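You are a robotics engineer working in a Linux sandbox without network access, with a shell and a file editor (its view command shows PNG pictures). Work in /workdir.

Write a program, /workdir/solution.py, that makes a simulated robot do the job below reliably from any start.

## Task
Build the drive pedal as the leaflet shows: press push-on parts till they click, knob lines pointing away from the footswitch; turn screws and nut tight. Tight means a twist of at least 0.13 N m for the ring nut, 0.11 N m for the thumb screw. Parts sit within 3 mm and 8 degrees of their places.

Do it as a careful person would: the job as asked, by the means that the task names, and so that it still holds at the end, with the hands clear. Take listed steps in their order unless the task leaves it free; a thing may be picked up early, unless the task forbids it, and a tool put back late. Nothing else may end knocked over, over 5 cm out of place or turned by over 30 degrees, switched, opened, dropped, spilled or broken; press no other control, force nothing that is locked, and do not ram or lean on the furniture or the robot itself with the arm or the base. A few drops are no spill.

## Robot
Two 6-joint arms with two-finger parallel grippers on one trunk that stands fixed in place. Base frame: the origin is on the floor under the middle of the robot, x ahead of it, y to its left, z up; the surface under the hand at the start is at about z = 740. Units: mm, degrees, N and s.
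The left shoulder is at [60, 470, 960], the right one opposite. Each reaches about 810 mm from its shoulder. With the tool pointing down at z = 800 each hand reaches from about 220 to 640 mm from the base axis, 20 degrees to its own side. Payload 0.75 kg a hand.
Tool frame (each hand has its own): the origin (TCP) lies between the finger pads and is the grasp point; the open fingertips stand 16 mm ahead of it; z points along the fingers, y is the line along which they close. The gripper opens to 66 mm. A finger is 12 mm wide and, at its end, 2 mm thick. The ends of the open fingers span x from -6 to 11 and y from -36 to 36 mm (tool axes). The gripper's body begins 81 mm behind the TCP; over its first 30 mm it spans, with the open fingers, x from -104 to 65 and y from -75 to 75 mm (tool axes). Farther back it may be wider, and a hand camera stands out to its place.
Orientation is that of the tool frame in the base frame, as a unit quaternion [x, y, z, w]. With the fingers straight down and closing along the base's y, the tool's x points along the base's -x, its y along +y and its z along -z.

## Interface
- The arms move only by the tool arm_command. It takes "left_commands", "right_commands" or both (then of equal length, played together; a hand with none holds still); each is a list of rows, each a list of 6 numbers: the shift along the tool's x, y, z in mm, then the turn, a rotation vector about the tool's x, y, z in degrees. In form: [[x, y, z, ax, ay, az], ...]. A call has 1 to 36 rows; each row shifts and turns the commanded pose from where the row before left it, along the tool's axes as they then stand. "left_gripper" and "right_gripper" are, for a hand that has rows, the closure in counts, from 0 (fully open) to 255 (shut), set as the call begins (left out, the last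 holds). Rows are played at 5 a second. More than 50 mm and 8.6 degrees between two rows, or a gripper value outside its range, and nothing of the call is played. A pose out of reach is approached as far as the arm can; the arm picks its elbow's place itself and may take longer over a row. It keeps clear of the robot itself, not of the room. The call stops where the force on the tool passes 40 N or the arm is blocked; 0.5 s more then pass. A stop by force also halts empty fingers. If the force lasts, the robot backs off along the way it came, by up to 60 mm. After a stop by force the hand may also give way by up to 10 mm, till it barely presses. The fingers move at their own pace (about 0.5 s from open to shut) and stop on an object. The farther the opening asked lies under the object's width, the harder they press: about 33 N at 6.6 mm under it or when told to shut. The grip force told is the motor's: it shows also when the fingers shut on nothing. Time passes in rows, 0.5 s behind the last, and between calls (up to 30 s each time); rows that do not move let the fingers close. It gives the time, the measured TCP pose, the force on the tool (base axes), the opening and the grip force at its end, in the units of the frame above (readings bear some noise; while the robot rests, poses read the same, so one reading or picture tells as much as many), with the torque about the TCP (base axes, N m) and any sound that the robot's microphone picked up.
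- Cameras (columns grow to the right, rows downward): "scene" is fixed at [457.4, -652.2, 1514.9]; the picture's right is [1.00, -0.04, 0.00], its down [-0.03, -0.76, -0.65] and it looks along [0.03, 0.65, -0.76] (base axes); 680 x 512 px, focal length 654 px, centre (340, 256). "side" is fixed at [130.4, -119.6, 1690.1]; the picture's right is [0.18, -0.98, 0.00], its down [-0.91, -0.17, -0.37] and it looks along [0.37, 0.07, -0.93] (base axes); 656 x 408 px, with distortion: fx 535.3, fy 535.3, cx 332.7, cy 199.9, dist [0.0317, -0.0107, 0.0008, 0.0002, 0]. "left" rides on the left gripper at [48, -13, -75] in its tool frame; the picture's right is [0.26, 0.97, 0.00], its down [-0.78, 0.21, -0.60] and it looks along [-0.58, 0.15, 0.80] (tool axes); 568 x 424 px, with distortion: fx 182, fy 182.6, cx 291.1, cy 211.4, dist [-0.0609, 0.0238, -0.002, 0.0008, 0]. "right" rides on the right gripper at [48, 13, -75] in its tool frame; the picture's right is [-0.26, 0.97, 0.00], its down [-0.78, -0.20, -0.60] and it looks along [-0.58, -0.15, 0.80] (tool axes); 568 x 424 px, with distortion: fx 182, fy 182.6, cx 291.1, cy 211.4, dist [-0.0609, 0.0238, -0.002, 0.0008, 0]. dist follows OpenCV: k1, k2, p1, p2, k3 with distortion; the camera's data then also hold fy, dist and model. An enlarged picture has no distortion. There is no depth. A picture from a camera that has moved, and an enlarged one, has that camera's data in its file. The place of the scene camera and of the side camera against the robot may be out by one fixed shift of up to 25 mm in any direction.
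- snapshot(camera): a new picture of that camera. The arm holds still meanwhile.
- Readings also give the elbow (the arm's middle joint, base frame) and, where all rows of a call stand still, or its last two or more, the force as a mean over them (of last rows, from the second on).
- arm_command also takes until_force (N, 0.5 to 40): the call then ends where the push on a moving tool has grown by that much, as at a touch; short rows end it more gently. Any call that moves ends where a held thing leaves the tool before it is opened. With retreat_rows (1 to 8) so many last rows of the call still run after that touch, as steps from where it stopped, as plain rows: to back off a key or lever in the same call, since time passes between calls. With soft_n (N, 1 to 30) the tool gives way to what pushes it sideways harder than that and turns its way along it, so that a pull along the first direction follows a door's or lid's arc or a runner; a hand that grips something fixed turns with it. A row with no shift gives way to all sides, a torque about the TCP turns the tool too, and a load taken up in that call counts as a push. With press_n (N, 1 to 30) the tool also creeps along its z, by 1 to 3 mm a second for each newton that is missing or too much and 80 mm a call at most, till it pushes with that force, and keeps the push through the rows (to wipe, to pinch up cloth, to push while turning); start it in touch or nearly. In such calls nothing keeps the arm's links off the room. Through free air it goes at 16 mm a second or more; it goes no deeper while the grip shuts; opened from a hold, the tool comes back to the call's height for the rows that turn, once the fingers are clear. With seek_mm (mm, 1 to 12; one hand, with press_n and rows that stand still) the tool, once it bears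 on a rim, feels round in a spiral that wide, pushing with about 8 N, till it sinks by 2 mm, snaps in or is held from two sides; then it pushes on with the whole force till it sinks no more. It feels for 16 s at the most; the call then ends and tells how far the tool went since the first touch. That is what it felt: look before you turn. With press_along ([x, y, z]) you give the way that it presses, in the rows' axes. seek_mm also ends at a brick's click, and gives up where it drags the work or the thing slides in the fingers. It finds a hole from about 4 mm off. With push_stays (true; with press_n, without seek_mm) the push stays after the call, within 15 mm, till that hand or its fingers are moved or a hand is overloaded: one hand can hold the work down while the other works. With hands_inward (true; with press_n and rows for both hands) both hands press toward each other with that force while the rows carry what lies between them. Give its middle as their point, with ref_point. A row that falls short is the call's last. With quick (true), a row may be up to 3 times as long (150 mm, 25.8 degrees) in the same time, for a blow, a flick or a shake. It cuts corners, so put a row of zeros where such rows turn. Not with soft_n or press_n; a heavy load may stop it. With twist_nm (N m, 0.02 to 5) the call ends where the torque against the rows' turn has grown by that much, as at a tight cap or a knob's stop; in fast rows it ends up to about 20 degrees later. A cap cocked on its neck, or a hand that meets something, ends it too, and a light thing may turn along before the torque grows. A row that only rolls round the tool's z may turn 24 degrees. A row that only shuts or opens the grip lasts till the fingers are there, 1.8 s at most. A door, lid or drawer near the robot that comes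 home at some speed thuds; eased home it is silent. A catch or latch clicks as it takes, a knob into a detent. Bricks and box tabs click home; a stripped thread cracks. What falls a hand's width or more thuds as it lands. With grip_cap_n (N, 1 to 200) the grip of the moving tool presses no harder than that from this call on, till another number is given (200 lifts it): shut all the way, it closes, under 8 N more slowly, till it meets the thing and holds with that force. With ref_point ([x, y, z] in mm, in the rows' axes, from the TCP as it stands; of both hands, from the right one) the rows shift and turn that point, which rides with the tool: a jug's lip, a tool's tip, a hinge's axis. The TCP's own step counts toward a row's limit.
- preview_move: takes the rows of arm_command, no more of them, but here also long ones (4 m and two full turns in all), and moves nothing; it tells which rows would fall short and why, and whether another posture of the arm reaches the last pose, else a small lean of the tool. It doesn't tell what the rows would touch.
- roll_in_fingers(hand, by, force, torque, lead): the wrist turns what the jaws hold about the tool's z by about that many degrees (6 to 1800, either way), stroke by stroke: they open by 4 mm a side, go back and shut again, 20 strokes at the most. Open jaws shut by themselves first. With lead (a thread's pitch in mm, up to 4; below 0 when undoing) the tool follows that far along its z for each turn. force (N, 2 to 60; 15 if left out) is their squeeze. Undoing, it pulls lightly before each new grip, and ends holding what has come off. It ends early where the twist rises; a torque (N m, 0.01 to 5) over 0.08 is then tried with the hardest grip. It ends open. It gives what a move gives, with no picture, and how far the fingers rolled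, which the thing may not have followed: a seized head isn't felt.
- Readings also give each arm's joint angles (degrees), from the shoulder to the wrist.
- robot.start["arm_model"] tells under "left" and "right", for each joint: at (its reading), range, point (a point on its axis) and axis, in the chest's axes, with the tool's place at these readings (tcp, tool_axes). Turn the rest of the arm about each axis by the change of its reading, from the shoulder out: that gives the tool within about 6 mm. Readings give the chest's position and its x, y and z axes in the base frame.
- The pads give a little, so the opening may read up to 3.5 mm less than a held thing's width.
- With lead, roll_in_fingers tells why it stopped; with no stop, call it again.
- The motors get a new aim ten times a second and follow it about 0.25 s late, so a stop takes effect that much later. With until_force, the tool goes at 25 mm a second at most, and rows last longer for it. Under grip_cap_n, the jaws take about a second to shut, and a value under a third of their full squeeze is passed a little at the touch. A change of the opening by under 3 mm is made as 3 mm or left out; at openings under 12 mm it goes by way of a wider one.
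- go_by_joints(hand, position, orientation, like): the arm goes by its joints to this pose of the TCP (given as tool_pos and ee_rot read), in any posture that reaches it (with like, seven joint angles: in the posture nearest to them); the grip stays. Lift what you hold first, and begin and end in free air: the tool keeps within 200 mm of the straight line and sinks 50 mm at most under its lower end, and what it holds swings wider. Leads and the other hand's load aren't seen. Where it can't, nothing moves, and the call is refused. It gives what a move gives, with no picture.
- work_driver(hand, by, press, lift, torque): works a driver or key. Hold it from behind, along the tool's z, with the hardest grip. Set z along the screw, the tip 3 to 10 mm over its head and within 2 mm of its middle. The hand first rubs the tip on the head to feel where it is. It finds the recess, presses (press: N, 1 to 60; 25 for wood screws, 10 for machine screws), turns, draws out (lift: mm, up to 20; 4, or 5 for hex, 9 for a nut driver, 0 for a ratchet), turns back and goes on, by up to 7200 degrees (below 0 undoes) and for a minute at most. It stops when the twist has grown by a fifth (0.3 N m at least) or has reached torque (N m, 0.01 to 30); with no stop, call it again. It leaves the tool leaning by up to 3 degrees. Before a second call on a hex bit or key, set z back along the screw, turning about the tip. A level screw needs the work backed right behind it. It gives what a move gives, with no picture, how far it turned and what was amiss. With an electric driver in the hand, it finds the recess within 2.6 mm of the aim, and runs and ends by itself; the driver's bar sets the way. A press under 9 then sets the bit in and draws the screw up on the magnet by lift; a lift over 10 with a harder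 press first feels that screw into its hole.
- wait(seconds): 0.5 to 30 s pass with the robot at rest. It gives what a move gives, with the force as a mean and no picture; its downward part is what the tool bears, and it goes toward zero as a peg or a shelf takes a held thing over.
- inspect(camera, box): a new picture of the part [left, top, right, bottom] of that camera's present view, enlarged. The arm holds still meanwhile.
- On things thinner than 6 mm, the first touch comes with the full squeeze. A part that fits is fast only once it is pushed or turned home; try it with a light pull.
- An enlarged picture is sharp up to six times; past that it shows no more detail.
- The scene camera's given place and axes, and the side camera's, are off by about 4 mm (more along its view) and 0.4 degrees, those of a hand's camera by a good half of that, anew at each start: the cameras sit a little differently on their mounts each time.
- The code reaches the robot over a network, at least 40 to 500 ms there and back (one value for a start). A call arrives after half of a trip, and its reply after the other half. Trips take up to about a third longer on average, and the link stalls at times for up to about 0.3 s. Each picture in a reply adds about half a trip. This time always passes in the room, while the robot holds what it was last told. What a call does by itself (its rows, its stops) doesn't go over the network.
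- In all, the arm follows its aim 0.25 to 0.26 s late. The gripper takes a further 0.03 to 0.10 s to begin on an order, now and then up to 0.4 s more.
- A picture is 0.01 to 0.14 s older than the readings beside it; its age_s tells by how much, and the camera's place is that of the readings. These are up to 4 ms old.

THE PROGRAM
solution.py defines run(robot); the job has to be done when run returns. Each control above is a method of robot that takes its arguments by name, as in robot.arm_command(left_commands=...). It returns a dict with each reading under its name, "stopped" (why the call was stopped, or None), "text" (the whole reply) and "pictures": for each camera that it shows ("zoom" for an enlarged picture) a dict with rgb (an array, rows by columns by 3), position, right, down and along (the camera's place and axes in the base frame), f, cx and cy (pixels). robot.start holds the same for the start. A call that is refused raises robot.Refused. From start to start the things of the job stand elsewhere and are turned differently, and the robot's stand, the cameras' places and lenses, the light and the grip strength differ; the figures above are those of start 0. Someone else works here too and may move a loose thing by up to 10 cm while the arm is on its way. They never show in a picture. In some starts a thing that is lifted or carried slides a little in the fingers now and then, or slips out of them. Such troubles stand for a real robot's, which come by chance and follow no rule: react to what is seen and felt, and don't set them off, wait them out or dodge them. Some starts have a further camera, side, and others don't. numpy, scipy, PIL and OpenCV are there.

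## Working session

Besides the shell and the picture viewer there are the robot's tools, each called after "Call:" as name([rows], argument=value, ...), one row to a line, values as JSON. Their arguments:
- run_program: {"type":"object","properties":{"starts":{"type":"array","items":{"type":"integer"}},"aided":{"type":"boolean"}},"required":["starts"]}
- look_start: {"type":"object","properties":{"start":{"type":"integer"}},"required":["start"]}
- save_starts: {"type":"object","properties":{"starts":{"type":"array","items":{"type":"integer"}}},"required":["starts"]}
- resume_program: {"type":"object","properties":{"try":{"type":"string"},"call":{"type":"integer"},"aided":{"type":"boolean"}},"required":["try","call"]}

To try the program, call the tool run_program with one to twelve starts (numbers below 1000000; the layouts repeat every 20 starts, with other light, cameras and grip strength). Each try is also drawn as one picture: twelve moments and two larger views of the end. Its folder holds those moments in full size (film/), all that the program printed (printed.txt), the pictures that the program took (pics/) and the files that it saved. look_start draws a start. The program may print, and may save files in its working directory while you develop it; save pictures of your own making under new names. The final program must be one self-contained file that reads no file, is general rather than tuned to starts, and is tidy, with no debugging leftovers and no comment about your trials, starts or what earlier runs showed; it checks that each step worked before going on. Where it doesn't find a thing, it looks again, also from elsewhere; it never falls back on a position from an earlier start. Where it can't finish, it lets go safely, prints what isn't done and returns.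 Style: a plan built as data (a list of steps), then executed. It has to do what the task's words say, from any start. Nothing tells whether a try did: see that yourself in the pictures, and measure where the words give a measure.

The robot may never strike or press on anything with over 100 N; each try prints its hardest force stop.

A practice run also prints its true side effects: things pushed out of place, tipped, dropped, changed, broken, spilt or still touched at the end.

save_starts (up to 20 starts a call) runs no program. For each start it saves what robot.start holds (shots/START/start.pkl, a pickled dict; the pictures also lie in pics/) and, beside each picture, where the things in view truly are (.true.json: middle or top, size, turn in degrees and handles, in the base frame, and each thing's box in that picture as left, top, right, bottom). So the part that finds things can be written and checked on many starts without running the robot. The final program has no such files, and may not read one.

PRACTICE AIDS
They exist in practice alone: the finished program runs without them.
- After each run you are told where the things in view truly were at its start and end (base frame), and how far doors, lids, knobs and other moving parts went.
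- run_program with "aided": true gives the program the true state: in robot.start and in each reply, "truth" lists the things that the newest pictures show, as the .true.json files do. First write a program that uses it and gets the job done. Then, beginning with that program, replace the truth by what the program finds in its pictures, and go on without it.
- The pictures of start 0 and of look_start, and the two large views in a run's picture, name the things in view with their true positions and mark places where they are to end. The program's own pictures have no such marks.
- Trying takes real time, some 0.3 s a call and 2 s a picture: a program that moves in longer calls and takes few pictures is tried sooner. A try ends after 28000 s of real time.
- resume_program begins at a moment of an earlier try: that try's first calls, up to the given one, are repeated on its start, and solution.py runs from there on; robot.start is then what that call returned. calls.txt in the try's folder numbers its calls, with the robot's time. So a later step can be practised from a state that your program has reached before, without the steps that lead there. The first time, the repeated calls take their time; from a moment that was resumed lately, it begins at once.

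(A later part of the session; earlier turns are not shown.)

```bash
cd /workdir; cat dev/models.py; cat dev/devlog.py; cat /tmp/t3.py
```

```text
from shape import *  # DEV


# ---------------------------------------------------------------- the kit and the hands

TABLE, MAT_TOP = 740.0, 749.0
RACK_HOLES = [(85, -70 - 38 * i, 12.1) for i in range(6)]
SCREW_HOLES = [(15, -203, 14), (15, -249, 14)]
PEGS = [(15, -90, 8), (15, -145, 8)]
POTS = [(26, 0), (47, -14.5), (47, 14.5)]


def mat_shape():
    s = Shape(3.0).block(-115, 115, -280, 280, -9, -0.4, 10)
    for sign in (-1, 1):
        s.block(sign * 106 - 5, sign * 106 + 5, -15, 15, 0, 4.5, 1, foot=False)
        s.block(sign * 45 - 4, sign * 45 + 4, 169, 203, 0, 8, 0.5, foot=False)
        for side in (-1, 1):
            s.block(sign * 70 - 10, sign * 70 + 10, side * 37 - 5, side * 37 + 5, 0, 5.6, 1, foot=False)
    s.block(72, 98, -275, -55, 0, 12, 2).block(2, 28, -264, -188, 0, 13.9, 2)
    for hole in RACK_HOLES:
        s.circle(*hole, 2.6)
    for hole in SCREW_HOLES:
        s.circle(*hole, 2.85)
    for x, y, z in PEGS:
        s.core(x, y, 8, 0, z).core(x, y, 5.5, 0, z + 4)
    return s


def plate_shape():
    s = Shape().block(-100, 100, -31, 31, 0, 6.8, 5, foot=False)
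    for x in (-90, 90):
        s.circle(x, 0, 6.85, 2.8)
    for x, y in [(-37, -19), (-37, 19), (2, -9), (2, 9), (68, -19), (68, 19), (72, 0)]:
        s.rod(x, y, 3.45, 7.2, 13, 0.5)
    for x, y in [(-37, 19), (72, 0)]:
        s.rod(x, y, 1.75, 13, 21, 0.7, foot=False)
    for x in (-77.3, -48.7):
        s.block(x - 0.75, x + 0.75, -16, 16, 7.1, 11.5)
    return s.block(-74, -52, -26.5, -25.05, 7.1, 20).block(-74, -52, 25.05, 26.5, 7.1, 12.8)


def board_shape():
    s = Shape().block(-61, 61, -25, 25, 0, 2, 2, foot=False)
    for x in (-26, -1):
        for y in (-18, 0, 18):
            s.rod(x, y, 5.52, 2.3, 6.9).circle(x, y, 7.1, 2.5)
    s.circle(57, 0, 2, 2.13).circle(-52, 19, 2, 2.13)
    s.rod(-49, 0, 9, 2.4, 25, 0.6).rod(-49, 0, 5.9, 25.1, 37.5, 0.5).rod(-49, 0, 4.4, 37.5, 48.8, 0.9, foot=False)
    for x, y in POTS:
        s.rod(x, y, 6.9, 2.4, 15.8, 0.5).rod(x, y, 2.96, 15.8, 40.8, 0.95, foot=False)
    return s


def shell_shape():
    s = Shape().block(-80.8, 80.8, -29, 29, 0, 33.8, 4)
    for sign in (-1, 1):
        s.block(sign * 90 - 9, sign * 90 + 9, -15, 15, 0, 2.5, 2, foot=False).circle(sign * 90, 0, 2.6, 3.25)
    s.circle(-34, 0, 33.9, 6.37).circle(-11, 0, 33.9, 4.2)
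    for x, y in POTS:
        s.circle(x + 15, y, 33.9, 3.6)
    return s


def battery_shape():
    s = Shape(1.2).block(-13, 13, -22, 24, 0, 17, 1)
    for x in (-13, 13):
        s.line((x, -10, 0), (x, -10, 17))
        for y in (-22, 24):
            s.line((x, y, 1), (x, y, 16))
    for z in (0, 17):
        s.line((-13, -10, z), (13, -10, z))
    return s.box(-10, 10, -24, -22, 5, 12)


def transistor_shape():
    return Shape(0.7).rod(0, 0, 5.05, 0, 0.8).rod(0, 0, 4.52, 0.8, 11.9, 1, foot=False).core(0, 0, 2.2, -4.6, 0)


def capacitor_shape():
    return Shape(0.7).rod(0, 0, 5.08, 1, 15, 1).circle(0, 0, 0, 4.1).core(0, 0, 4.1, 0, 1).core(0, 0, 2.2, -4.6, 0)


def lamp_shape():
    return Shape(0.7).rod(0, 0, 4.05, 0.1, 13.8, 0.45).rod(0, 0, 3.4, 13.8, 23, 1.5, foot=False).core(0, 0, 2.2, -4.6, 0)


def screw_shape():
    return Shape(0.7).rod(0, 0, 7.92, 0, 11.9, 0.6).core(0, 0, 2.5, -6.4, 0).core(0, 0, 1.5, -7.9, 0)


def washer_shape():
    return Shape(1.0).rod(0, 0, 11, 0.2, 2.7).circle(0, 0, 3, 6.4)


def nut_shape():
    return Shape(1.0).rod(0, 0, 9.5, 0, 8).circle(0, 0, 8, 6.25)


def knob_shape():
    return Shape(0.9).rod(0, 0, 8.9, 0.1, 17, 0.95)


def cap_shape():
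    return Shape(1.0).rod(0, 0, 10.95, 0, 9.3).core(0, 0, 5, 9.3, 11)


def finger_section(depth):
    """The x and y bounds of a finger, so far behind its tip; y counts from the tip's inner edge."""
    return -4.9 - 0.37 * depth, 5 + 0.197 * depth, -0.12 + 0.102 * depth, 1.4 + 0.448 * depth


def finger_corners(depth, side):
    x0, x1, y0, y1 = finger_section(depth)
    return np.array([(x, side * y, -depth) for x, y in ((x0, y0), (x1, y0), (x1, y1), (x0, y1))])


def finger_shape(side):
    tip, knee = finger_corners(0, side), finger_corners(53, side)
    s = Shape(0.7).hull(np.vstack([tip, knee])).line(tip[0], tip[1]).line(tip[2], tip[3])
    for k in range(4):
        s.line(tip[k], finger_corners(38, side)[k])
    return s.hull(np.vstack([knee, grid((-30, 25), (5.6 * side, 32 * side), (-62, -97))]))


def palm_shape():
    s = Shape().box(-45, 40, -75, 75, -130, -96).box(-108, -45, -36, 36, -150, -96).box(40, 62, -45, 45, -130, -96)
    return s.box(-60, 50, -50, 50, -215, -130)


def room_shape():
    """The table, the robot's own trunk, and the table's far corners, where other things lie."""
    s = Shape().box(130, 950, -660, 540, TABLE - 40, TABLE).box(-100, 197, -700, 700, TABLE, 848)
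    return s.box(490, 950, 295, 540, TABLE, 815).box(490, 950, -660, -485, TABLE, 815)


def leaflet_shape():
    s, up = Shape(5.0), unit((149, 0, 258))
    for rise in (0, 96, 184, 270, 299):
        s.line(rise * up - 208 * EY, rise * up + 208 * EY)
    for y in (-212, -101.5, 0, 101.5, 212):
        s.line(8 * up + y * EY, 270 * up + y * EY)
    return s.hull([corner + y * EY for corner in (0 * up, 299 * up, 180 * EX) for y in (-212, 212)])
"""Development only: annotated pictures, a log file, and saved states for resume_program."""
import os, pickle, sys, time, cv2, numpy as np
np.set_printoptions(suppress=True, precision=2, linewidth=200, legacy='1.25')
STATE = dict(calls=0, n=0, clock=0.0, t0=time.time())
def say(*a):
    with open('log.txt', 'a') as f:
        print(f"[c{STATE['calls']} t{STATE['clock']:.0f} r{time.time()-STATE['t0']:.0f} u{time.process_time():.0f}]", *[f'{x:.2f}' if isinstance(x, float) else x for x in a], file=f)
def note(world, view, text=''):
    im = np.ascontiguousarray(view.rgb[..., ::-1])
    for b in world.solids():
        if len(b.shape.points):
            for u in view.project(view.outline(b.shape, b.pose, world.veils(view, b), 1500)[0]):
                cv2.circle(im, (int(round(u[0])), int(round(u[1]))), 0, (0, 255, 255), -1)
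    STATE['n'] += 1
    cv2.putText(im, f"{STATE['n']} {text}"[:70], (4, 16), 0, .45, (0, 255, 255), 1)
    cv2.imwrite(f"v{STATE['n']:04d}.jpg", im, [1, 88])
    say(f"v{STATE['n']}", view.camera.name[0], text)
class Counted:
    def __init__(self, robot): self.robot = robot; self.start = robot.start; self.Refused = robot.Refused
    def __getattr__(self, name):
        f = getattr(self.robot, name)
        def call(**kw):
            STATE['calls'] += 1
            if time.time() - STATE['t0'] > STATE.get('limit', 1e9): raise SystemExit('dev time limit')
            r = f(**kw)
            STATE['clock'] = r.get('clock', STATE['clock'])
            if r.get('truth'): STATE['truth'] = r['truth']
            if r.get('stopped') or r.get('heard'): say('  !', name, r.get('stopped'), r.get('heard'))
            new = {k for k in r if 'times' not in k and 'allow a turn' not in k and 'mean force' not in k} - STATE.setdefault('keys', set())
            if new and STATE['keys']: say('  new keys', {k: str(r[k])[:80] for k in new})
            STATE['keys'] |= new; STATE['reply'] = r
            if 'right_wrist_force' in r: STATE['moved'] = r
            return r
        return call
def _registry(ns):
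    reg = {'kind:' + k: v for k, v in ns['KINDS'].items()}
    reg.update({'shape:' + k: v.shape for k, v in ns['KINDS'].items()})
    return reg
def save(world, name, ns):
    reg = {id(v): k for k, v in _registry(ns).items()}; reg[id(world.arms[0].robot)] = 'robot'
    with open(f'{name}.state', 'wb') as f:
        p = pickle.Pickler(f); p.persistent_id = lambda o: reg.get(id(o)); p.dump((world, dict(calls=STATE['calls'], clock=STATE['clock'])))
    say('SAVED', name, 'call', STATE['calls'])
def load(path, robot, ns):
    reg = _registry(ns); reg['robot'] = robot
    with open(path, 'rb') as f:
        p = pickle.Unpickler(f); p.persistent_load = reg.__getitem__; world, st = p.load()
    STATE.update(st, t0=time.time()); world.clicked = False
    _shapes(world, ns)
    return world
def force(arm):
    """The force reading, and the one that the model expects."""
    import arm as A
    p, ax, T = A.chain(arm.shoulder, arm.q)
    J = A.jacobian(p, ax, (T @ A.inverse(A.TIP))[:3, 3]); J[:3] /= A.DEG
    wr = np.linalg.solve(J.T, A.STIFFNESS * (arm.aim - arm.aim_for(arm.q)))
    r = STATE['moved']
    return f"F {np.round(r[arm.side + '_wrist_force']).astype(int)} model {np.round(-wr[:3]).astype(int)}"

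def keep(world, view, others):
    """Saves the world and a view just before a fit, to be replayed offline by again()."""
    if STATE.get('offline'): return
    import find
    reg = {id(v): k for k, v in _registry(vars(find)).items()}; reg[id(world.arms[0].robot)] = 'robot'
    reg.update({id(a.lens['rgb']): 'lens' for a in world.arms}); reg[id(view.rgb)] = 'rgb'; reg[id(view.cache)] = 'cache'
    for b in world.bodies:
        if b.shape is not None and id(b.shape) not in reg: reg[id(b.shape)] = 'none'
    with open(f"k{STATE['n'] + 1:04d}.pkl", 'wb') as f:
        pickle.dump(cv2.imencode('.png', view.rgb)[1], f)
        p = pickle.Pickler(f); p.persistent_id = lambda o: reg.get(id(o)); p.dump((world, view, others))
def again(path, ns):
    STATE['offline'] = True
    with open(path, 'rb') as f:
        reg = _registry(ns); reg.update(robot=None, lens=np.zeros((424, 568, 3), np.uint8), rgb=cv2.imdecode(pickle.load(f), 1), cache={}, none=None)
        p = pickle.Unpickler(f); p.persistent_load = reg.__getitem__; world, view, others = p.load()
    _shapes(world, ns)
    pose = view.pose; view = ns['View'](dict(rgb=view.rgb, f=view.focal[0], fy=view.focal[1], cx=view.centre[0] + .5, cy=view.centre[1] + .5), view.camera); view.pose = pose
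    return world, view, others
_SHAPES = {}
def _shapes(world, ns):
    def get(name, *a): return _SHAPES.get((name, a)) or _SHAPES.setdefault((name, a), ns[name + '_shape'](*a))
    world.mat.shape, world.plate.shape, world.leaflet.shape, world.room.shape = get('mat'), get('plate'), get('leaflet'), get('room')
    for a in world.arms:
        a.hand.shape = get('palm')
        for f, k in zip(a.fingers, (-1, 1)): f.shape = get('finger', k)
def trouble():
    STATE['troubles'] = STATE.get('troubles', 0) + 1
    if STATE['troubles'] >= STATE.get('patience', 99): raise SystemExit('dev: too many troubles')

def trace(arm):
    r = STATE.get('moved')
    if r is None: return
    with open('trace.txt', 'a') as f:
        print(STATE['calls'], arm.side[0], 'p', arm.pose[:3, 3].round(1), 'aim-q', (arm.aim - arm.q).round(2), 'gap', arm.gap, 'F', np.round(r[arm.side + '_wrist_force']).astype(int), 'tw %.2f' % arm.twist, 'q', arm.q.round(1), file=f)
import sys,os,time; sys.path.insert(0,'/workdir/dev'); os.chdir('/tmp')
import build as M, devlog
from build import *
for run,state,k in (('42','s11',12),('50','s11',12),('47','work',10),('43','s8',9),('41','s8',9),('44','work',10),('42','s13',14),('49','near',1),('49','s1',2),('49','s1',8),('49','s1',5)):
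    w=devlog.load(f'/workdir/runs/041_start{run}/{state}.state',None,vars(M)); s=SEATS[k]
    for p in [p for p in parts_of(w,s.name) if not p.seat][:2]:
        t=time.time(); m,final=route(p,seat_pose(w,s),7)
        print(run,s.name,p.middle.round(),'up %.1f'%p.pose[2,2],final,m.arm.side,'%.1f'%m.cost,'z',(m.end@m.grip.pose)[:3,2],m.first_play,m.last_play,'%.1fs'%(time.time()-t))
```

```bash
cd /workdir; cat dev/mat.py; cat dev/world.py
```

```text
from grasp import *  # DEV
import devlog  # DEV


# ---------------------------------------------------------------- bringing the work mat within reach, and back

PULLING_GRIPS = {'right': grips((-70, -39.5, 3), 'x', 20, range(-25, 26, 5), (0.7,))
                 + grips((-108.5, 0, 2.6), 'y', 30, range(-15, 16, 5), (0.7,), cost=2)}
PUSHING_GRIPS = {'left': grips((-45, 178, 4), 'x', 8, range(-35, 36, 5), (1,)) + grips((-45, 186, 4), 'y', 34, range(-35, 36, 5), (1,)),
                 'right': grips((15, -226, 8), 'x', 26, range(-25, 26, 5), (1,)) + grips((85, -245, 7), 'x', 26, range(-25, 26, 5), (1,))}


def near_place(world):
    """Where the right hand reaches all of the pedal, on the line along which the mat follows its handle without turning."""
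    places = [world.home @ frame(length * along(-143)) for length in range(0, 300, 5)]
    return min(places, key=lambda place: abs(norm(place[:2, 3] - SHOULDERS['right'][:2]) - 435))


def work_place(world):
    """Where the palm has room beside the trunk to turn the near screw."""
    return frame((450, max(near_place(world)[1, 3], -190), MAT_TOP), world.home[:3, :3])


def in_the_way(part, goal):
    """Whether a part is not wholly on the mat, and lies where the mat is to pass."""
    mat, skin = part.world.mat, apply(part.pose, skin_of(part.shape, 3))
    half, here, there = mat.shape.high[:2], mat.pose[:2, 3], goal[:2, 3]
    if skin[:, 2].min() > MAT_TOP - 2.5 and (np.abs(apply(inverse(mat.pose), part.middle)[:2]) < half - 5).all():
        return False
    passed = np.abs(skin[:, :2] - np.linspace(here, there, 20)[:, None]) < half + np.linspace(0, 35, 20)[:, None, None]
    return bool(passed[1:].all(2).any())


def park(part, goal):
    """Puts a part on the mat, if possible upright, where it will be easy to take later. False if no grip serves."""
    world, moves = part.world, []
    places = mat_points(world, part.shape.reach)
    later = (np.linalg.norm(apply(goal, places) - SHOULDERS['right'], axis=1) - 560).clip(0) / 30
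    for arm in world.arms:
        points = apply(world.mat.pose, places)
        now = (np.linalg.norm((points - arm.shoulder)[:, :2], axis=1) - 540).clip(0) / 25
        rests = free_rests(part, list(zip(points, now + later)), 2)
        extras = [cost + angle_between(pose[:3, 2], EZ) / 20 + abs(heading(pose[:3, 0])) / 90 * (not part.kind.round) for pose, cost in rests]
        if rests:
            moves.append(plan_move(Station(arm, part, [part.pose]), Station(arm, part, [pose for pose, _ in rests], extras)))
    move = cheapest(moves)
    if move is not NO_MOVE:
        take(part, move)
        set_down(move)
    return move is not NO_MOVE


def clear_the_way(world, goal):
    left = []
    for _ in range(16):
        for kind in missing(world, KINDS.values()):
            search(world, kind)
        blocking = [part for part in world.parts if part.known and part not in left and in_the_way(part, goal)]
        if not blocking:
            return
        part = pin_down(blocking[0])
        if in_the_way(part, goal) and not park(part, goal):
            left.append(part)
    raise Trouble('the way of the mat is not clear')


def drag(ends):
    """Draws what the hands grip over the table. Each force is raised till it slides, and then follows its hand's lag."""
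    starts = {arm: arm.pose for arm in ends}
    states = {arm: (3.0 / len(ends), arm.pose[:3, 3], arm.pose[:3, 3]) for arm in ends}
    whole = np.mean([(end - starts[arm])[:3, 3] * (1, 1, 0) for arm, end in ends.items()], axis=0)
    for _ in range(40):
        lacks, aims = {arm: (end - arm.pose)[:3, 3] * (1, 1, 0) for arm, end in ends.items()}, {}
        most = max(lack @ unit(whole) for lack in lacks.values())
        if most < 3:
            return
        for arm, end in ends.items():
            (force, goal, last), here, ahead = states[arm], arm.pose[:3, 3], lacks[arm] @ unit(whole)
            way, moved = unit(lacks[arm] + 12 * unit(whole)), norm((here - last)[:2])
            say('drag', arm.side, lacks[arm], here[2] - end[2, 3], force, devlog.force(arm))  # DEV
            waiting = most - ahead > 8 or ahead < 2
            force = max(force + np.clip(0.4 * (goal - here) @ way, -2, 2) + min(0.3 + 0.2 * ahead, 1.5) * (moved < 1.5 and not waiting), 0)
            if force > 20:
                raise Trouble('the mat does not slide')
            step = max(min(0.7 * most, 4 * moved + 0.5, 36) - (most - ahead), 0)
            states[arm] = force, here + step * way, here
            rotation = between(end, starts[arm], np.clip(2 * (ahead - step) / norm(whole), 0, 1))[:3, :3]
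            before, after = arm.postures([frame((*(here + reach * way)[:2], end[2, 3]), rotation) for reach in (step - 1, step)])
            # Outwards, the allowance for the joints' friction would press the mat onto the table.
            aim = arm.aim_for(after, np.sign(after - before).astype(int) * (whole @ (arm.shoulder - here) > 0), force * way)
            aims[arm] = [arm.aim + (aim - arm.aim) * share for share in eased(np.clip(most, 10, 36), 10)] + [aim]
        play(aims)
    raise Trouble('the mat does not slide')


def tow(world, goal, handles):
    """Grips blocks on the mat and slides it to the goal by them."""
    mat, moves = world.mat, []
    for arm in world.arms:
        retire(arm)
        if arm.side in handles:
            moves.append(plan_move(*[Station(arm, mat, [pose], options=handles[arm.side]) for pose in (mat.pose, goal)]))
    if any(move is NO_MOVE for move in moves):
        raise Trouble('the mat cannot be gripped')
    gripped = {}
    try:
        for move in moves:
            arm, opening = move.arm, move.grip.width + 2 * move.first_play
            travel(arm, shifted(mat.pose @ move.grip.pose, HOVER * EZ), opening)
            register(world, arm.look(apply(mat.pose, move.grip.pose[:3, 3]), 45))
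            reach_for(arm, mat.pose @ move.grip.pose, opening)
            gripped[arm] = arm.pose, opening
            if abs(arm.grip(0) - move.grip.width + 1) > 3:
                raise Trouble('the fingers did not get the mat')
        mat.misses = 9
        drag({arm: goal @ inverse(mat.pose) @ arm.pose for arm in gripped})
    finally:
        for arm, (start, _) in gripped.items():
            mat.local = shifted(mat.local, (arm.pose - start)[:3, 3] * (1, 1, 0) / len(gripped))
            arm.relax()
        for arm, (_, opening) in gripped.items():
            let_go(arm, opening)
    measure_mat(world)
    say('mat', difference(mat.pose, goal))  # DEV


def move_mat(world, place, handles, limits):
    """Tows the mat to a place, and again while it is farther off than the limit for that try."""
    goal = place(world)
    for limit in limits:
        error = difference(world.mat.pose, goal)
        if norm(error[:2]) + 2 * abs(error[5]) < limit:
            return
        clear_the_way(world, goal)
        tow(world, goal, handles)


def home_place(world):
    return world.home
from vis import *  # DEV
from devlog import note, say  # DEV


# ---------------------------------------------------------------- what is known of the poses

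MATCH = 0.45


class Body:
    """A frame that rides on its parent. Its place there is six numbers of the world's estimate."""

    def __init__(self, world, name, parent, local, doubt, shape=None):
        self.world, self.name, self.shape = world, name, shape
        self.index = slice(len(world.cover), len(world.cover) + 6)
        world.cover = np.pad(world.cover, (0, 6))
        world.bodies.append(self)
        self.known, self.misses = True, 0
        self.attach(parent, local, doubt)

    def attach(self, parent, local, doubt):
        """Sets the place anew, with standard errors along and about the parent's axes."""
        self.parent, self.local = parent, np.array(local, float)
        self.world.cover[self.index] = self.world.cover[:, self.index] = 0
        self.loosen(doubt)

    def put(self, parent, pose, doubt):
        self.attach(parent, pose if parent is None else inverse(parent.pose) @ pose, doubt)

    def loosen(self, doubt):
        self.world.cover[self.index, self.index] += np.diag(np.square(np.repeat(doubt, 6 // len(doubt))))

    @property
    def pose(self):
        return self.local if self.parent is None else self.parent.pose @ self.local

    @property
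    def middle(self):
        return apply(self.pose, self.shape.middle)

    def slopes(self, pivot):
        """The body's shift at the pivot and its turn, for each number of the estimate."""
        if self.parent is None:
            slopes, axes = np.zeros((6, len(self.world.cover))), np.eye(3)
        else:
            slopes, axes = self.parent.slopes(pivot), self.parent.pose[:3, :3]
        swing = np.cross(axes.T, pivot - self.pose[:3, 3]).T * DEG
        slopes[:, self.index] = np.block([[axes, swing], [np.zeros((3, 3)), axes]])
        return slopes

    def correct(self, step):
        self.local = nudged(self.local, step)


def blur_floor(outline, ray):
    """The covariance below which one picture cannot tell the pose of a thing with this outline."""
    size = math.sqrt((outline ** 2).sum(1).mean())
    return block_diag(0.08 ** 2 * np.eye(3) + np.outer(ray, ray) * (0.12 / size) ** 2, (0.03 + 4 / size) ** 2 * np.eye(3))


class World:
    """All poses, the arms' errors and the cameras' mounts, as one Gaussian estimate."""

    def __init__(self):
        self.cover, self.bodies, self.arms, self.parts = np.zeros((0, 0)), [], [], []
        self.clicked = False
        self.room = Body(self, 'room', None, np.eye(4), [0], room_shape())
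        self.verbose, self.views, self.last = 1, [], ''  # DEV

    def hear(self, reply):
        self.clicked |= any(sound in reply.get('heard', '') for sound in ('snap', 'click'))
        for arm in self.arms:
            arm.read(reply)
        return reply

    def fade(self, body, keep, doubt):
        """Lets a small error that changes with the posture become partly unknown again."""
        body.local = nudged(np.eye(4), keep * difference(body.local, np.eye(4)))
        self.cover[body.index] *= keep
        self.cover[:, body.index] *= keep
        body.loosen(doubt * math.sqrt(1 - keep * keep))

    def solids(self, *but):
        return [body for body in self.bodies if body.shape is not None and body.known and body not in but]

    def standing(self, *but):
        """The solids other than the hands and what they hold."""
        return self.solids(*but, *[body for arm in self.arms for body in (arm.hand, *arm.fingers, arm.held)])

    def veils(self, view, *but):
        """What may hide an edge in this view; the fingers with a margin, but not the camera's own mount."""
        return [(body.shape, inverse(body.pose), 0.6 if body.shape.hulls else -0.15) for body in self.solids(self.room, *but)
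                if body.shape.clearance(apply(inverse(body.pose), view.eye[None]), 12.0) >= 12]

    def doubt(self, body, other, pivot):
        """The covariance of one body's shift and turn against another."""
        slopes = body.slopes(pivot) - other.slopes(pivot)
        return slopes @ self.cover @ slopes.T

    def learn(self, slopes, cover, step, learnt):
        """Takes in that the motion with these slopes and this covariance was found to be the step."""
        gain = self.cover @ slopes.T
        change = gain @ np.linalg.solve(cover, step)
        self.cover = self.cover - gain @ learnt @ np.linalg.solve(np.eye(len(step)) + cover @ learnt, gain.T)
        self.cover = (self.cover + self.cover.T) / 2
        for body in self.bodies:
            body.correct(change[body.index])
        for arm in self.arms:
            arm.joints.loosen([0.04 * norm(change[arm.joints.index])])

    def sighted(self, view, bodies):
        """For those of the bodies that the view shows: what a fit needs, their slopes and their least doubt."""
        found = {}
        for body in bodies:
            veils = self.veils(view, body)
            points = view.outline(body.shape, body.pose, veils)[0]
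            if len(points) >= 20:
                pivot = points.mean(0)
                found[body] = ((body.shape, body.pose, pivot, veils), body.slopes(pivot) - view.camera.slopes(pivot),
                               blur_floor(points - pivot, pivot - view.eye), len(points))
        return found

    def trial(self, view, sighted):
        """Fits the bodies together: how well each matched, and what would be learnt."""
        items, slopes, floors, _ = zip(*sighted.values())
        rows = np.vstack(slopes)
        cover = rows @ self.cover @ rows.T + block_diag(*floors)
        step, learnt, matched = fit_outlines(view, items, cover)
        surprise = step @ np.linalg.solve(cover, step)
        self.last = ' '.join(f'{b.name}:{m:.2f}/{norm(s[:3]):.1f}' for b, m, s in zip(sighted, matched, step.reshape(-1, 6))) + f' chi {surprise:.0f}'  # DEV
        return matched * (0.5 if surprise > 40 + 12 * len(items) else 1), (rows, cover, step, learnt)

    def fit(self, view, bodies):
        """Corrects the estimate by the bodies' edges in the view; tells for those in sight how well they matched."""
        sighted, shares = self.sighted(view, bodies), {}
        while sighted:
            matched, lesson = self.trial(view, sighted)
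            shares.update(zip(sighted, matched))
            if matched.min() >= MATCH:
                self.learn(*lesson)
                view.pose = view.camera.pose
                break
            del sighted[list(sighted)[matched.argmin()]]
        return shares
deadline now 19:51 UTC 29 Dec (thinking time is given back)
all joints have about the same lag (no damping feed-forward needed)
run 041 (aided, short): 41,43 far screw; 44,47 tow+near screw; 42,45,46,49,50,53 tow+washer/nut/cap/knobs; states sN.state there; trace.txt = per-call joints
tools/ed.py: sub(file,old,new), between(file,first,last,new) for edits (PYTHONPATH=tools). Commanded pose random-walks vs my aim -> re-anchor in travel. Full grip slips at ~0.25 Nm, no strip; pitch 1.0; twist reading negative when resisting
```

View /workdir/start0/pics/000_scene.png

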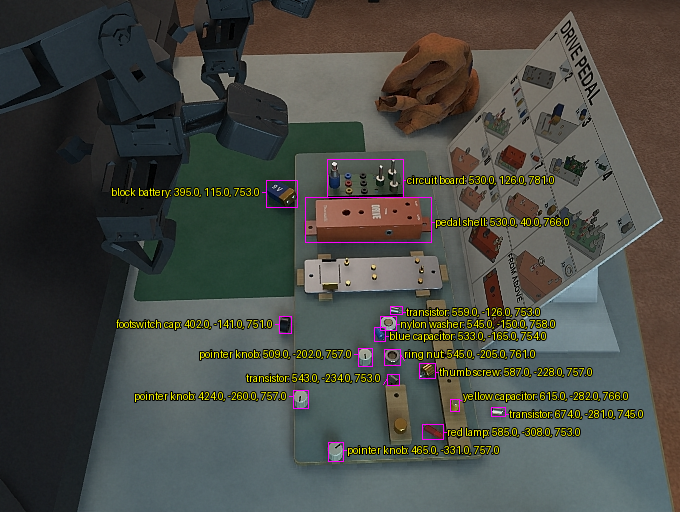

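```bash
cd /workdir; cat dev/search.py; sed -n 1,75p dev/find.py
```

```text
from find import *  # DEV
import devlog  # DEV


# ---------------------------------------------------------------- looking for the parts

TABLE_GRID = [np.array([x, y, MAT_TOP]) for k, y in enumerate(range(-400, 201, 120))
              for x in (330, 450, 570, 690)[::(-1) ** k]]
RINGS = [radius * along(angle) for radius, step in ((0, 360), (95, 60), (190, 30)) for angle in range(0, 360, step)]


class Part(Body):
    """One of the kit's things. Once it is in its seat, it rides on what bears that; it is fast when it is home."""

    def __init__(self, world, kind, pose):
        super().__init__(world, kind.name, None, pose, [0], kind.shape)
        self.kind, self.footing = kind, 0.0
        world.parts.append(self)
        self.lay(pose)

    @property
    def big(self):
        return self.shape.reach > 40

    def lay(self, pose, doubt=(3.5, 7)):
        mat = self.world.mat
        aboard = (np.abs(apply(inverse(mat.pose) @ pose, self.shape.middle)[:2]) < mat.shape.high[:2]).all()
        self.put(mat if aboard else None, pose, doubt)
        self.known, self.misses, self.seat, self.fast, self.lined = True, 0, None, False, False


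def parts_of(world, name):
    return [part for part in world.parts if part.known and part.name == name]


def missing(world, kinds):
    return [kind for kind in kinds if len(parts_of(world, kind.name)) < kind.count]


def arms_for(world, point):
    """The arms on whose side the point lies."""
    return [arm for arm in world.arms if point[1] * np.sign(arm.shoulder[1]) > -130]


def register(world, view, *others):
    """Fits the view to the big things in it, and counts against those that it does not show where they should be."""
    held = [arm.held for arm in world.arms]
    bodies = [world.mat, world.plate] + [part for part in world.parts if part.known and part.big and part not in held + [*others]]
    world.last = ''  # DEV
    devlog.keep(world, view, others) if others else None  # DEV
    shares = world.fit(view, bodies + [*others])
    for body in bodies:
        if body in shares and (shares[body] >= MATCH or shares[body] < 0.28):
            body.misses = 0 if shares[body] >= MATCH else body.misses + 1
    note(world, view, world.last)  # DEV
    return shares


def glance(world, point, distance, radius, arms=None, **wishes):
    view = behold(arms or arms_for(world, point), point, distance, radius, **wishes)
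    register(world, view)
    return view


def lock_on(world, view, bodies, poses, doubt):
    """Tries poses for the first of the bodies, and keeps the one from which most edges match."""
    best = (0, None)
    for pose in poses:
        bodies[0].put(None, pose, doubt)
        sighted = world.sighted(view, bodies)
        if sighted:
            matched, (_, _, step, _) = world.trial(view, sighted)
            merit = np.dot(matched - 0.2, [entry[3] for entry in sighted.values()])
            if merit > best[0]:
                best = merit, shifted(pose, step[:3] * (1, 1, 0))
    bodies[0].put(None, poses[0] if best[1] is None else best[1], doubt)
    shares = world.fit(view, bodies)
    return bodies[0] in shares and sorted(shares.values())[-2:][0] >= MATCH


def find_mat(world):
    """Finds the work mat by the base plate on it, or by the shell once that covers the plate."""
    fitted = [part for part in world.parts if part.seat and part.big]
    kind, expected = KINDS['shell' if any(part.name == 'shell' for part in fitted) else 'plate'], world.mat.pose
    for ring, arm in zip(RINGS, itertools.cycle(world.arms[::-1])):
        point = expected[:3, 3] + ring
        view = behold([arm], point, 310, 250, way=(0.4, -0.3 * np.sign(arm.shoulder[1]), -1))
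        poses = [frame((*pose[:2, 3], MAT_TOP), rz(wrap(heading(pose[:3, 0]), 180)))
                 for pose in guesses(view, kind, point + (12 if kind.name == 'shell' else 5) * EZ, 130, 5)]
        world.plate.attach(world.mat, np.eye(4), [0.7, 0.7, 0.05, 0.05, 0.05, 0.4])
        found = lock_on(world, view, [world.mat, world.plate, *fitted], [expected, *poses], [12, 12, 0.1, 0.02, 0.02, 2.5])
        note(world, view, 'mat ' + world.last)  # DEV
        if found:
            world.mat.misses = world.plate.misses = 0
            return
    raise Trouble('the work mat is not to be seen')


def measure_mat(world):
    """Finds the mat, and looks at it with both hands."""
    for part in world.parts:
        if not part.seat:
            part.loosen([1.5, 0.5])
    find_mat(world)
    for arm in world.arms[::-1]:
        side = np.sign(arm.shoulder[1])
        for y, distance, radius, way in ((20, 310, 260, (0.1, -0.5 * side, -1)), (80, 240, 190, (0.6, 0.1 * side, -1))):
            glance(world, apply(world.mat.pose, (0, side * y, 0)), distance, radius, [arm], way=way)


def find_leaflet(world):
    """Finds the leaflet's stand, so that the hands keep off it."""
    for y in (-170, -260, -80):
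        view = behold(world.arms[1:], np.array([700, y, 780.0]), 260, 200, way=(1, 0.5, -1))
        register(world, view)
        poses = [frame((685, y, TABLE + 1)) for y in range(-120, 121, 20)]
        found = lock_on(world, view, [world.leaflet], poses, [10, 10, 0.5, 0.1, 0.5, 2])
        note(world, view, 'leaflet ' + world.last)  # DEV
        if found:
            return
    raise Trouble('the leaflet is not to be seen')


def find_big(world, kind, centre):
    """Finds the shell, the circuit board or the battery in wide views."""
    for ring in RINGS[:7] + [1.3 * ring for ring in RINGS[7:]]:
        point = np.array([*(centre + 1.2 * ring)[:2].clip((280, -420), (650, 260)), MAT_TOP + 5])
        view = glance(world, point, 270, 110 + 0.6 * kind.shape.reach)
        found = Scene(world, view).recognise([kind], point, 60)
        if found and found[0] > 0.3:
            part = Part(world, kind, found[2])
            part.lay(found[2], (4, 4))
            if locate(world, part):
                return part
    raise Trouble(f'the {kind.name} is not to be seen')


def scan(world, view):
    """Enters the new parts that a view shows clearly; gives the other strange places, with merit and likely kind."""
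    scene, leads, tried = Scene(world, view), [], []
    scale = view.scale(view.on_level((view.width / 2, view.height / 2), MAT_TOP))
    spots = scene.spots(scale)
    while spots:
        tried.append(spots.pop(0))
        merit, kind, pose = scene.recognise(SMALL, tried[-1], 11) or (0, None, None)
        place = apply(pose, kind.shape.middle) if kind else tried[-1]
        if any(norm((place - part.middle)[:2]) < 0.6 * part.shape.reach + 1 for part in world.parts if part.known and not part.big):
            continue
        if kind and merit > (0.21 if scale > 5 and missing(world, [kind]) else 0.55):
            scene.explain(Part(world, kind, pose))
            world.fit(view, world.parts[-1:])
            spots = [spot for spot in scene.spots(scale) if all(norm(spot - other) > 6 for other in tried)]
            note(world, view, f'new {kind.name} {merit:.2f} {place.round()}')  # DEV
        else:
            leads.append((merit - 0.1 * (place[2] > MAT_TOP + 12), kind, place))
    return leads


def follow_leads(world, leads, kinds, least, most):
    """Looks closely at the most promising of the strange places, while parts of these kinds are missing."""
    for _ in range(most):
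        lacking = missing(world, kinds)
        leads[:] = [lead for lead in leads if all(norm(lead[2] - part.middle) > 9 for part in world.parts if part.known)]
        leads.sort(key=lambda lead: lead[0] if lead[1] in lacking else 0.2 * min(lead[0], 0.3))
        if not lacking or not leads or (leads[-1][0] if leads[-1][1] in lacking else 0) < least:
            return
        place = leads.pop()[2]
        leads[:] = [lead for lead in leads if norm(lead[2] - place) > 15]
        with contextlib.suppress(Trouble):
            scan(world, glance(world, place, 130, 32))


def survey(world, kinds, points, thorough=False):
    """Looks over these places, and then over the whole table from other sides, till all of the kinds are found."""
    for way, shift in ((-EZ, 0), ((0.5, 0.3, -1), (-50, 60, 0)), ((-0.3, -0.4, -1), (30, -50, 0))):
        leads = []
        for point in points:
            if not thorough and not missing(world, kinds):
                return
            with contextlib.suppress(Trouble):
                leads += scan(world, glance(world, point, 200, 85, way=way))
            follow_leads(world, leads, kinds, 0.2, 0 if thorough else 2)
        follow_leads(world, leads, kinds, -1, 14)
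        points, thorough = [point + shift for point in TABLE_GRID], False
    if missing(world, kinds):
        raise Trouble(f'a {missing(world, kinds)[0].name} is not to be seen')


def search(world, kind):
    """Finds a missing part, beginning where one of its kind was last."""
    centre = [world.mat.middle, *[part.middle for part in world.parts if part.kind is kind and not part.known]][-1]
    if kind.shape.reach > 25:
        find_big(world, kind, centre)
    else:
        points = [np.array([*(centre + ring)[:2], MAT_TOP]) for ring in RINGS]
        survey(world, [kind], [point for point in points if 240 < point[0] < 740 and -500 < point[1] < 300])


def read_line(view, part):
    """Turns a knob's pose so that its x runs along the line on its top, if the view shows that."""
    if part.name == 'knob' and angle_between(part.pose[:3, 2], view.eye - part.middle) < 65:
        line = knob_line(view, part.pose)
        say('line', line)  # DEV
        if line is not None:
            part.local, part.lined = part.local @ frame(rotation=rz(line)), True


def observe(world, view, part):
    """Fits a part in a close view, and settles which end is its foot. False if it is not there, None if it is hidden."""
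    kind, share = part.kind, register(world, view, part).get(part)
    if share is None or share < MATCH:
        return None if share is None else False
    if kind.marked and not part.seat:
        veils = world.veils(view, part)
        for sign, pose in ((1, part.pose), (-1, flipped(part.shape, part.pose))):
            racked = pose[2, 2] > 0.8 and any(norm(apply(world.mat.pose, seat) - pose[:3, 3]) < 6 for seat in kind.seats)
            part.footing += sign * (foot_marks(view, veils, kind, pose) + 3 * racked)
        if part.footing < 0:
            part.local, part.footing = flipped(part.shape, part.local), -part.footing
            part.loosen([0.5, 2])
            world.fit(view, [part])
    read_line(view, part)
    return True


def locate(world, part, arms=None):
    """Measures a loose part from two sides or more. False, and the part is forgotten, if it is not there."""
    kind, ways, good, misses = part.kind, [], 0, 0
    distance, radius = (190, 1.05 * part.shape.reach) if part.big else (125, part.shape.reach + 14)
    part.loosen([1, 3] if kind.round else [1, 1])
    part.lined = False
    for attempt in range(6):
        unsure = kind.marked and part.footing < 1 and not part.seat
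        if good >= 2 and not unsure and (part.lined or part.name != 'knob' or part.pose[2, 2] < 0.9):
            return True
        way = -EZ + part.pose[:3, 2] * (1, 1, 0) * (-1) ** attempt * (unsure and attempt > 0)
        view = behold(arms or arms_for(world, part.middle), part.middle, distance, radius, way=way, unlike=ways[-2:], but=[part])
        ways.append(part.middle - view.eye)
        if observe(world, view, part):
            good += 1
            continue
        part.known = False
        found = Scene(world, view).recognise([kind], part.middle, 14)
        if found and found[0] > 0.15:
            part.lay(found[2])
            part.footing = 0.0
            good = int(bool(observe(world, view, part)))
        else:
            misses += 1
            part.known = misses < 2
            if not part.known:
                return False
    part.known = good >= 2
    return part.known


def get_bearings(world):
    """Calibrates the hands and their cameras on the things themselves, and finds all the parts."""
    for arm in world.arms:
        arm.anchor(arm.postures(rest_pose(arm)))
        arm.grip(30)
        world.fit(arm.look(apply(arm.pose, (0, 0, -14)), 24), arm.fingers)
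        arm.grip(FULL_OPENING)
    measure_mat(world)
    world.home = world.mat.pose
    for name, x, y in (('shell', 0, 100), ('board', 0, 186), ('battery', -100, 235)):
        if missing(world, [KINDS[name]]):
            find_big(world, KINDS[name], apply(world.mat.pose, (x, y, 0)))
    find_leaflet(world)
    survey(world, SMALL, TABLE_GRID, thorough=True)


def make_world(robot):
    world = World()
    world.arms = [Arm(robot, world, side) for side in ('left', 'right')]
    world.mat = Body(world, 'mat', None, frame((520, -60, MAT_TOP)), [0], mat_shape())
    world.plate = Body(world, 'plate', world.mat, np.eye(4), [0], plate_shape())
    world.leaflet = Body(world, 'leaflet', None, frame((670, 0, TABLE)), [0], leaflet_shape())
    return world
from motion import *  # DEV


# ---------------------------------------------------------------- telling the parts in a picture

def resting(tilts, step=15):
    """Orientations of a round part, by the tilts of its axis."""
    return [rz(way) @ ry(tilt) for tilt in tilts for way in range(0, 360, step if tilt % 180 else 360)]


def headings(step, *tilts):
    return [rz(way) @ tilt for tilt in (np.eye(3), *tilts) for way in range(0, 360, step)]


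# Tests on the logarithms of red and of blue against green, and on the brightness against the whole picture.
COLOURS = {
    'blue': lambda red, blue, light: (blue > 0.26) & (blue - red > 0.48),
    'red': lambda red, blue, light: red > 0.75,
    'orange': lambda red, blue, light: (red > 0.25) & (red < 1.2),
    'yellow': lambda red, blue, light: blue < -0.9,
    'brass': lambda red, blue, light: (blue < -0.45) & (blue > -1.1) & (red < 0.4),
    'black': lambda red, blue, light: (light < 0.55) & (abs(blue) < 0.4) & (abs(red) < 0.45),
    'grey': lambda red, blue, light: (light > 0.5) & (abs(blue) < 0.3) & (abs(red) < 0.25),
    'white': lambda red, blue, light: (light > 1.0) & (abs(blue) < 0.3) & (abs(red) < 0.25),
    'any': lambda red, blue, light: light > 0}


class Kind:
    """A sort of part: its shape, its colour, its ways to lie, its seats on the mat and what marks its foot."""

    def __init__(self, name, shape, colour, share, rests, count=1, seats=(), wires=False, hole=0.0, band=False):
        self.name, self.shape, self.colour, self.share = name, shape, COLOURS[colour], share
        self.rests, self.count, self.seats, self.wires, self.hole = np.array(rests), count, seats, wires, hole
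        self.round, self.skin = not len(shape.blocks), shape.skin(shape.reach / 5) - shape.middle
        self.ends = np.array([shape.low, shape.high]) * (EZ if self.round else 1)
        self.weight, self.marked = 0.8 if colour == 'grey' else 1.0, wires or hole > 0 or band


SLIM, STOUT = resting((90, 65, 115)), resting((0, 90)) + resting((35, 62), 30)
KINDS = {kind.name: kind for kind in (
    Kind('plate', plate_shape(), 'any', 0, [rz(way) for way in range(-24, 25, 4)], 0),
    Kind('shell', shell_shape(), 'orange', 0.5, headings(5)),
    Kind('board', board_shape(), 'any', 0, headings(8, rx(14), rx(-14), ry(8), ry(-8))),
    Kind('battery', battery_shape(), 'blue', 0.25, headings(10, rx(13), rx(-13), ry(16), ry(-16), ry(36), ry(-36), ry(90)), band=True),
    Kind('transistor', transistor_shape(), 'grey', 0.55, SLIM, 3, RACK_HOLES, wires=True),
    Kind('lamp', lamp_shape(), 'red', 0.45, SLIM, 1, RACK_HOLES, wires=True),
    Kind('yellow capacitor', capacitor_shape(), 'yellow', 0.15, SLIM, 1, RACK_HOLES, wires=True),
    Kind('blue capacitor', capacitor_shape(), 'blue', 0.15, SLIM, 1, RACK_HOLES, wires=True),
    Kind('screw', screw_shape(), 'brass', 0.45, SLIM + resting((180,)), 2, SCREW_HOLES, wires=True),
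    Kind('washer', washer_shape(), 'white', 0.45, resting((0,)) + resting((25, 50), 30), 1, PEGS),
    Kind('nut', nut_shape(), 'grey', 0.35, STOUT, 1, PEGS),
    Kind('cap', cap_shape(), 'black', 0.45, STOUT, hole=4.3),
    Kind('knob', knob_shape(), 'white', 0.5, STOUT, 3, hole=3.4))}
SMALL = [kind for kind in KINDS.values() if kind.shape.reach < 40]
DISC = np.array([(r * math.cos(2.4 * k), r * math.sin(2.4 * k)) for k, r in enumerate(np.sqrt((np.arange(300) + 0.5) / 300))])


def colour_share(view, kind, pixels):
    """The share of the pixels that have the kind's colour."""
    rgb = view.rgb.reshape(-1, 3)[view.lookup(pixels)] + 4.0
    return kind.colour(np.log(rgb[:, 0] / rgb[:, 1]), np.log(rgb[:, 2] / rgb[:, 1]), rgb.mean(1) / view.brightness).mean()


def has_colour(view, kind, points):
    """Whether the inside of this outline has the kind's colour."""
    corners = cv2.convexHull(view.project(points).astype(np.float32))[:, 0]
    middle = (corners.min(0) + corners.max(0)) / 2
    inside = middle + (corners - middle)[:, None] * np.sqrt(np.linspace(0.03, 0.88, 10))[:, None]
    return colour_share(view, kind, inside.reshape(-1, 2)) >= kind.share


def guesses(view, kind, point, radius, count=3):
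    """The poses of a kind, about at the point, whose outlines best lie on edges."""
    shape, scale, ray = kind.shape, view.scale(point), unit(point - view.eye)
    middles = point + np.outer((-(kind.rests[:, 2] @ kind.skin.T).min(1) - 5) / min(ray[2], -0.3), ray)
```

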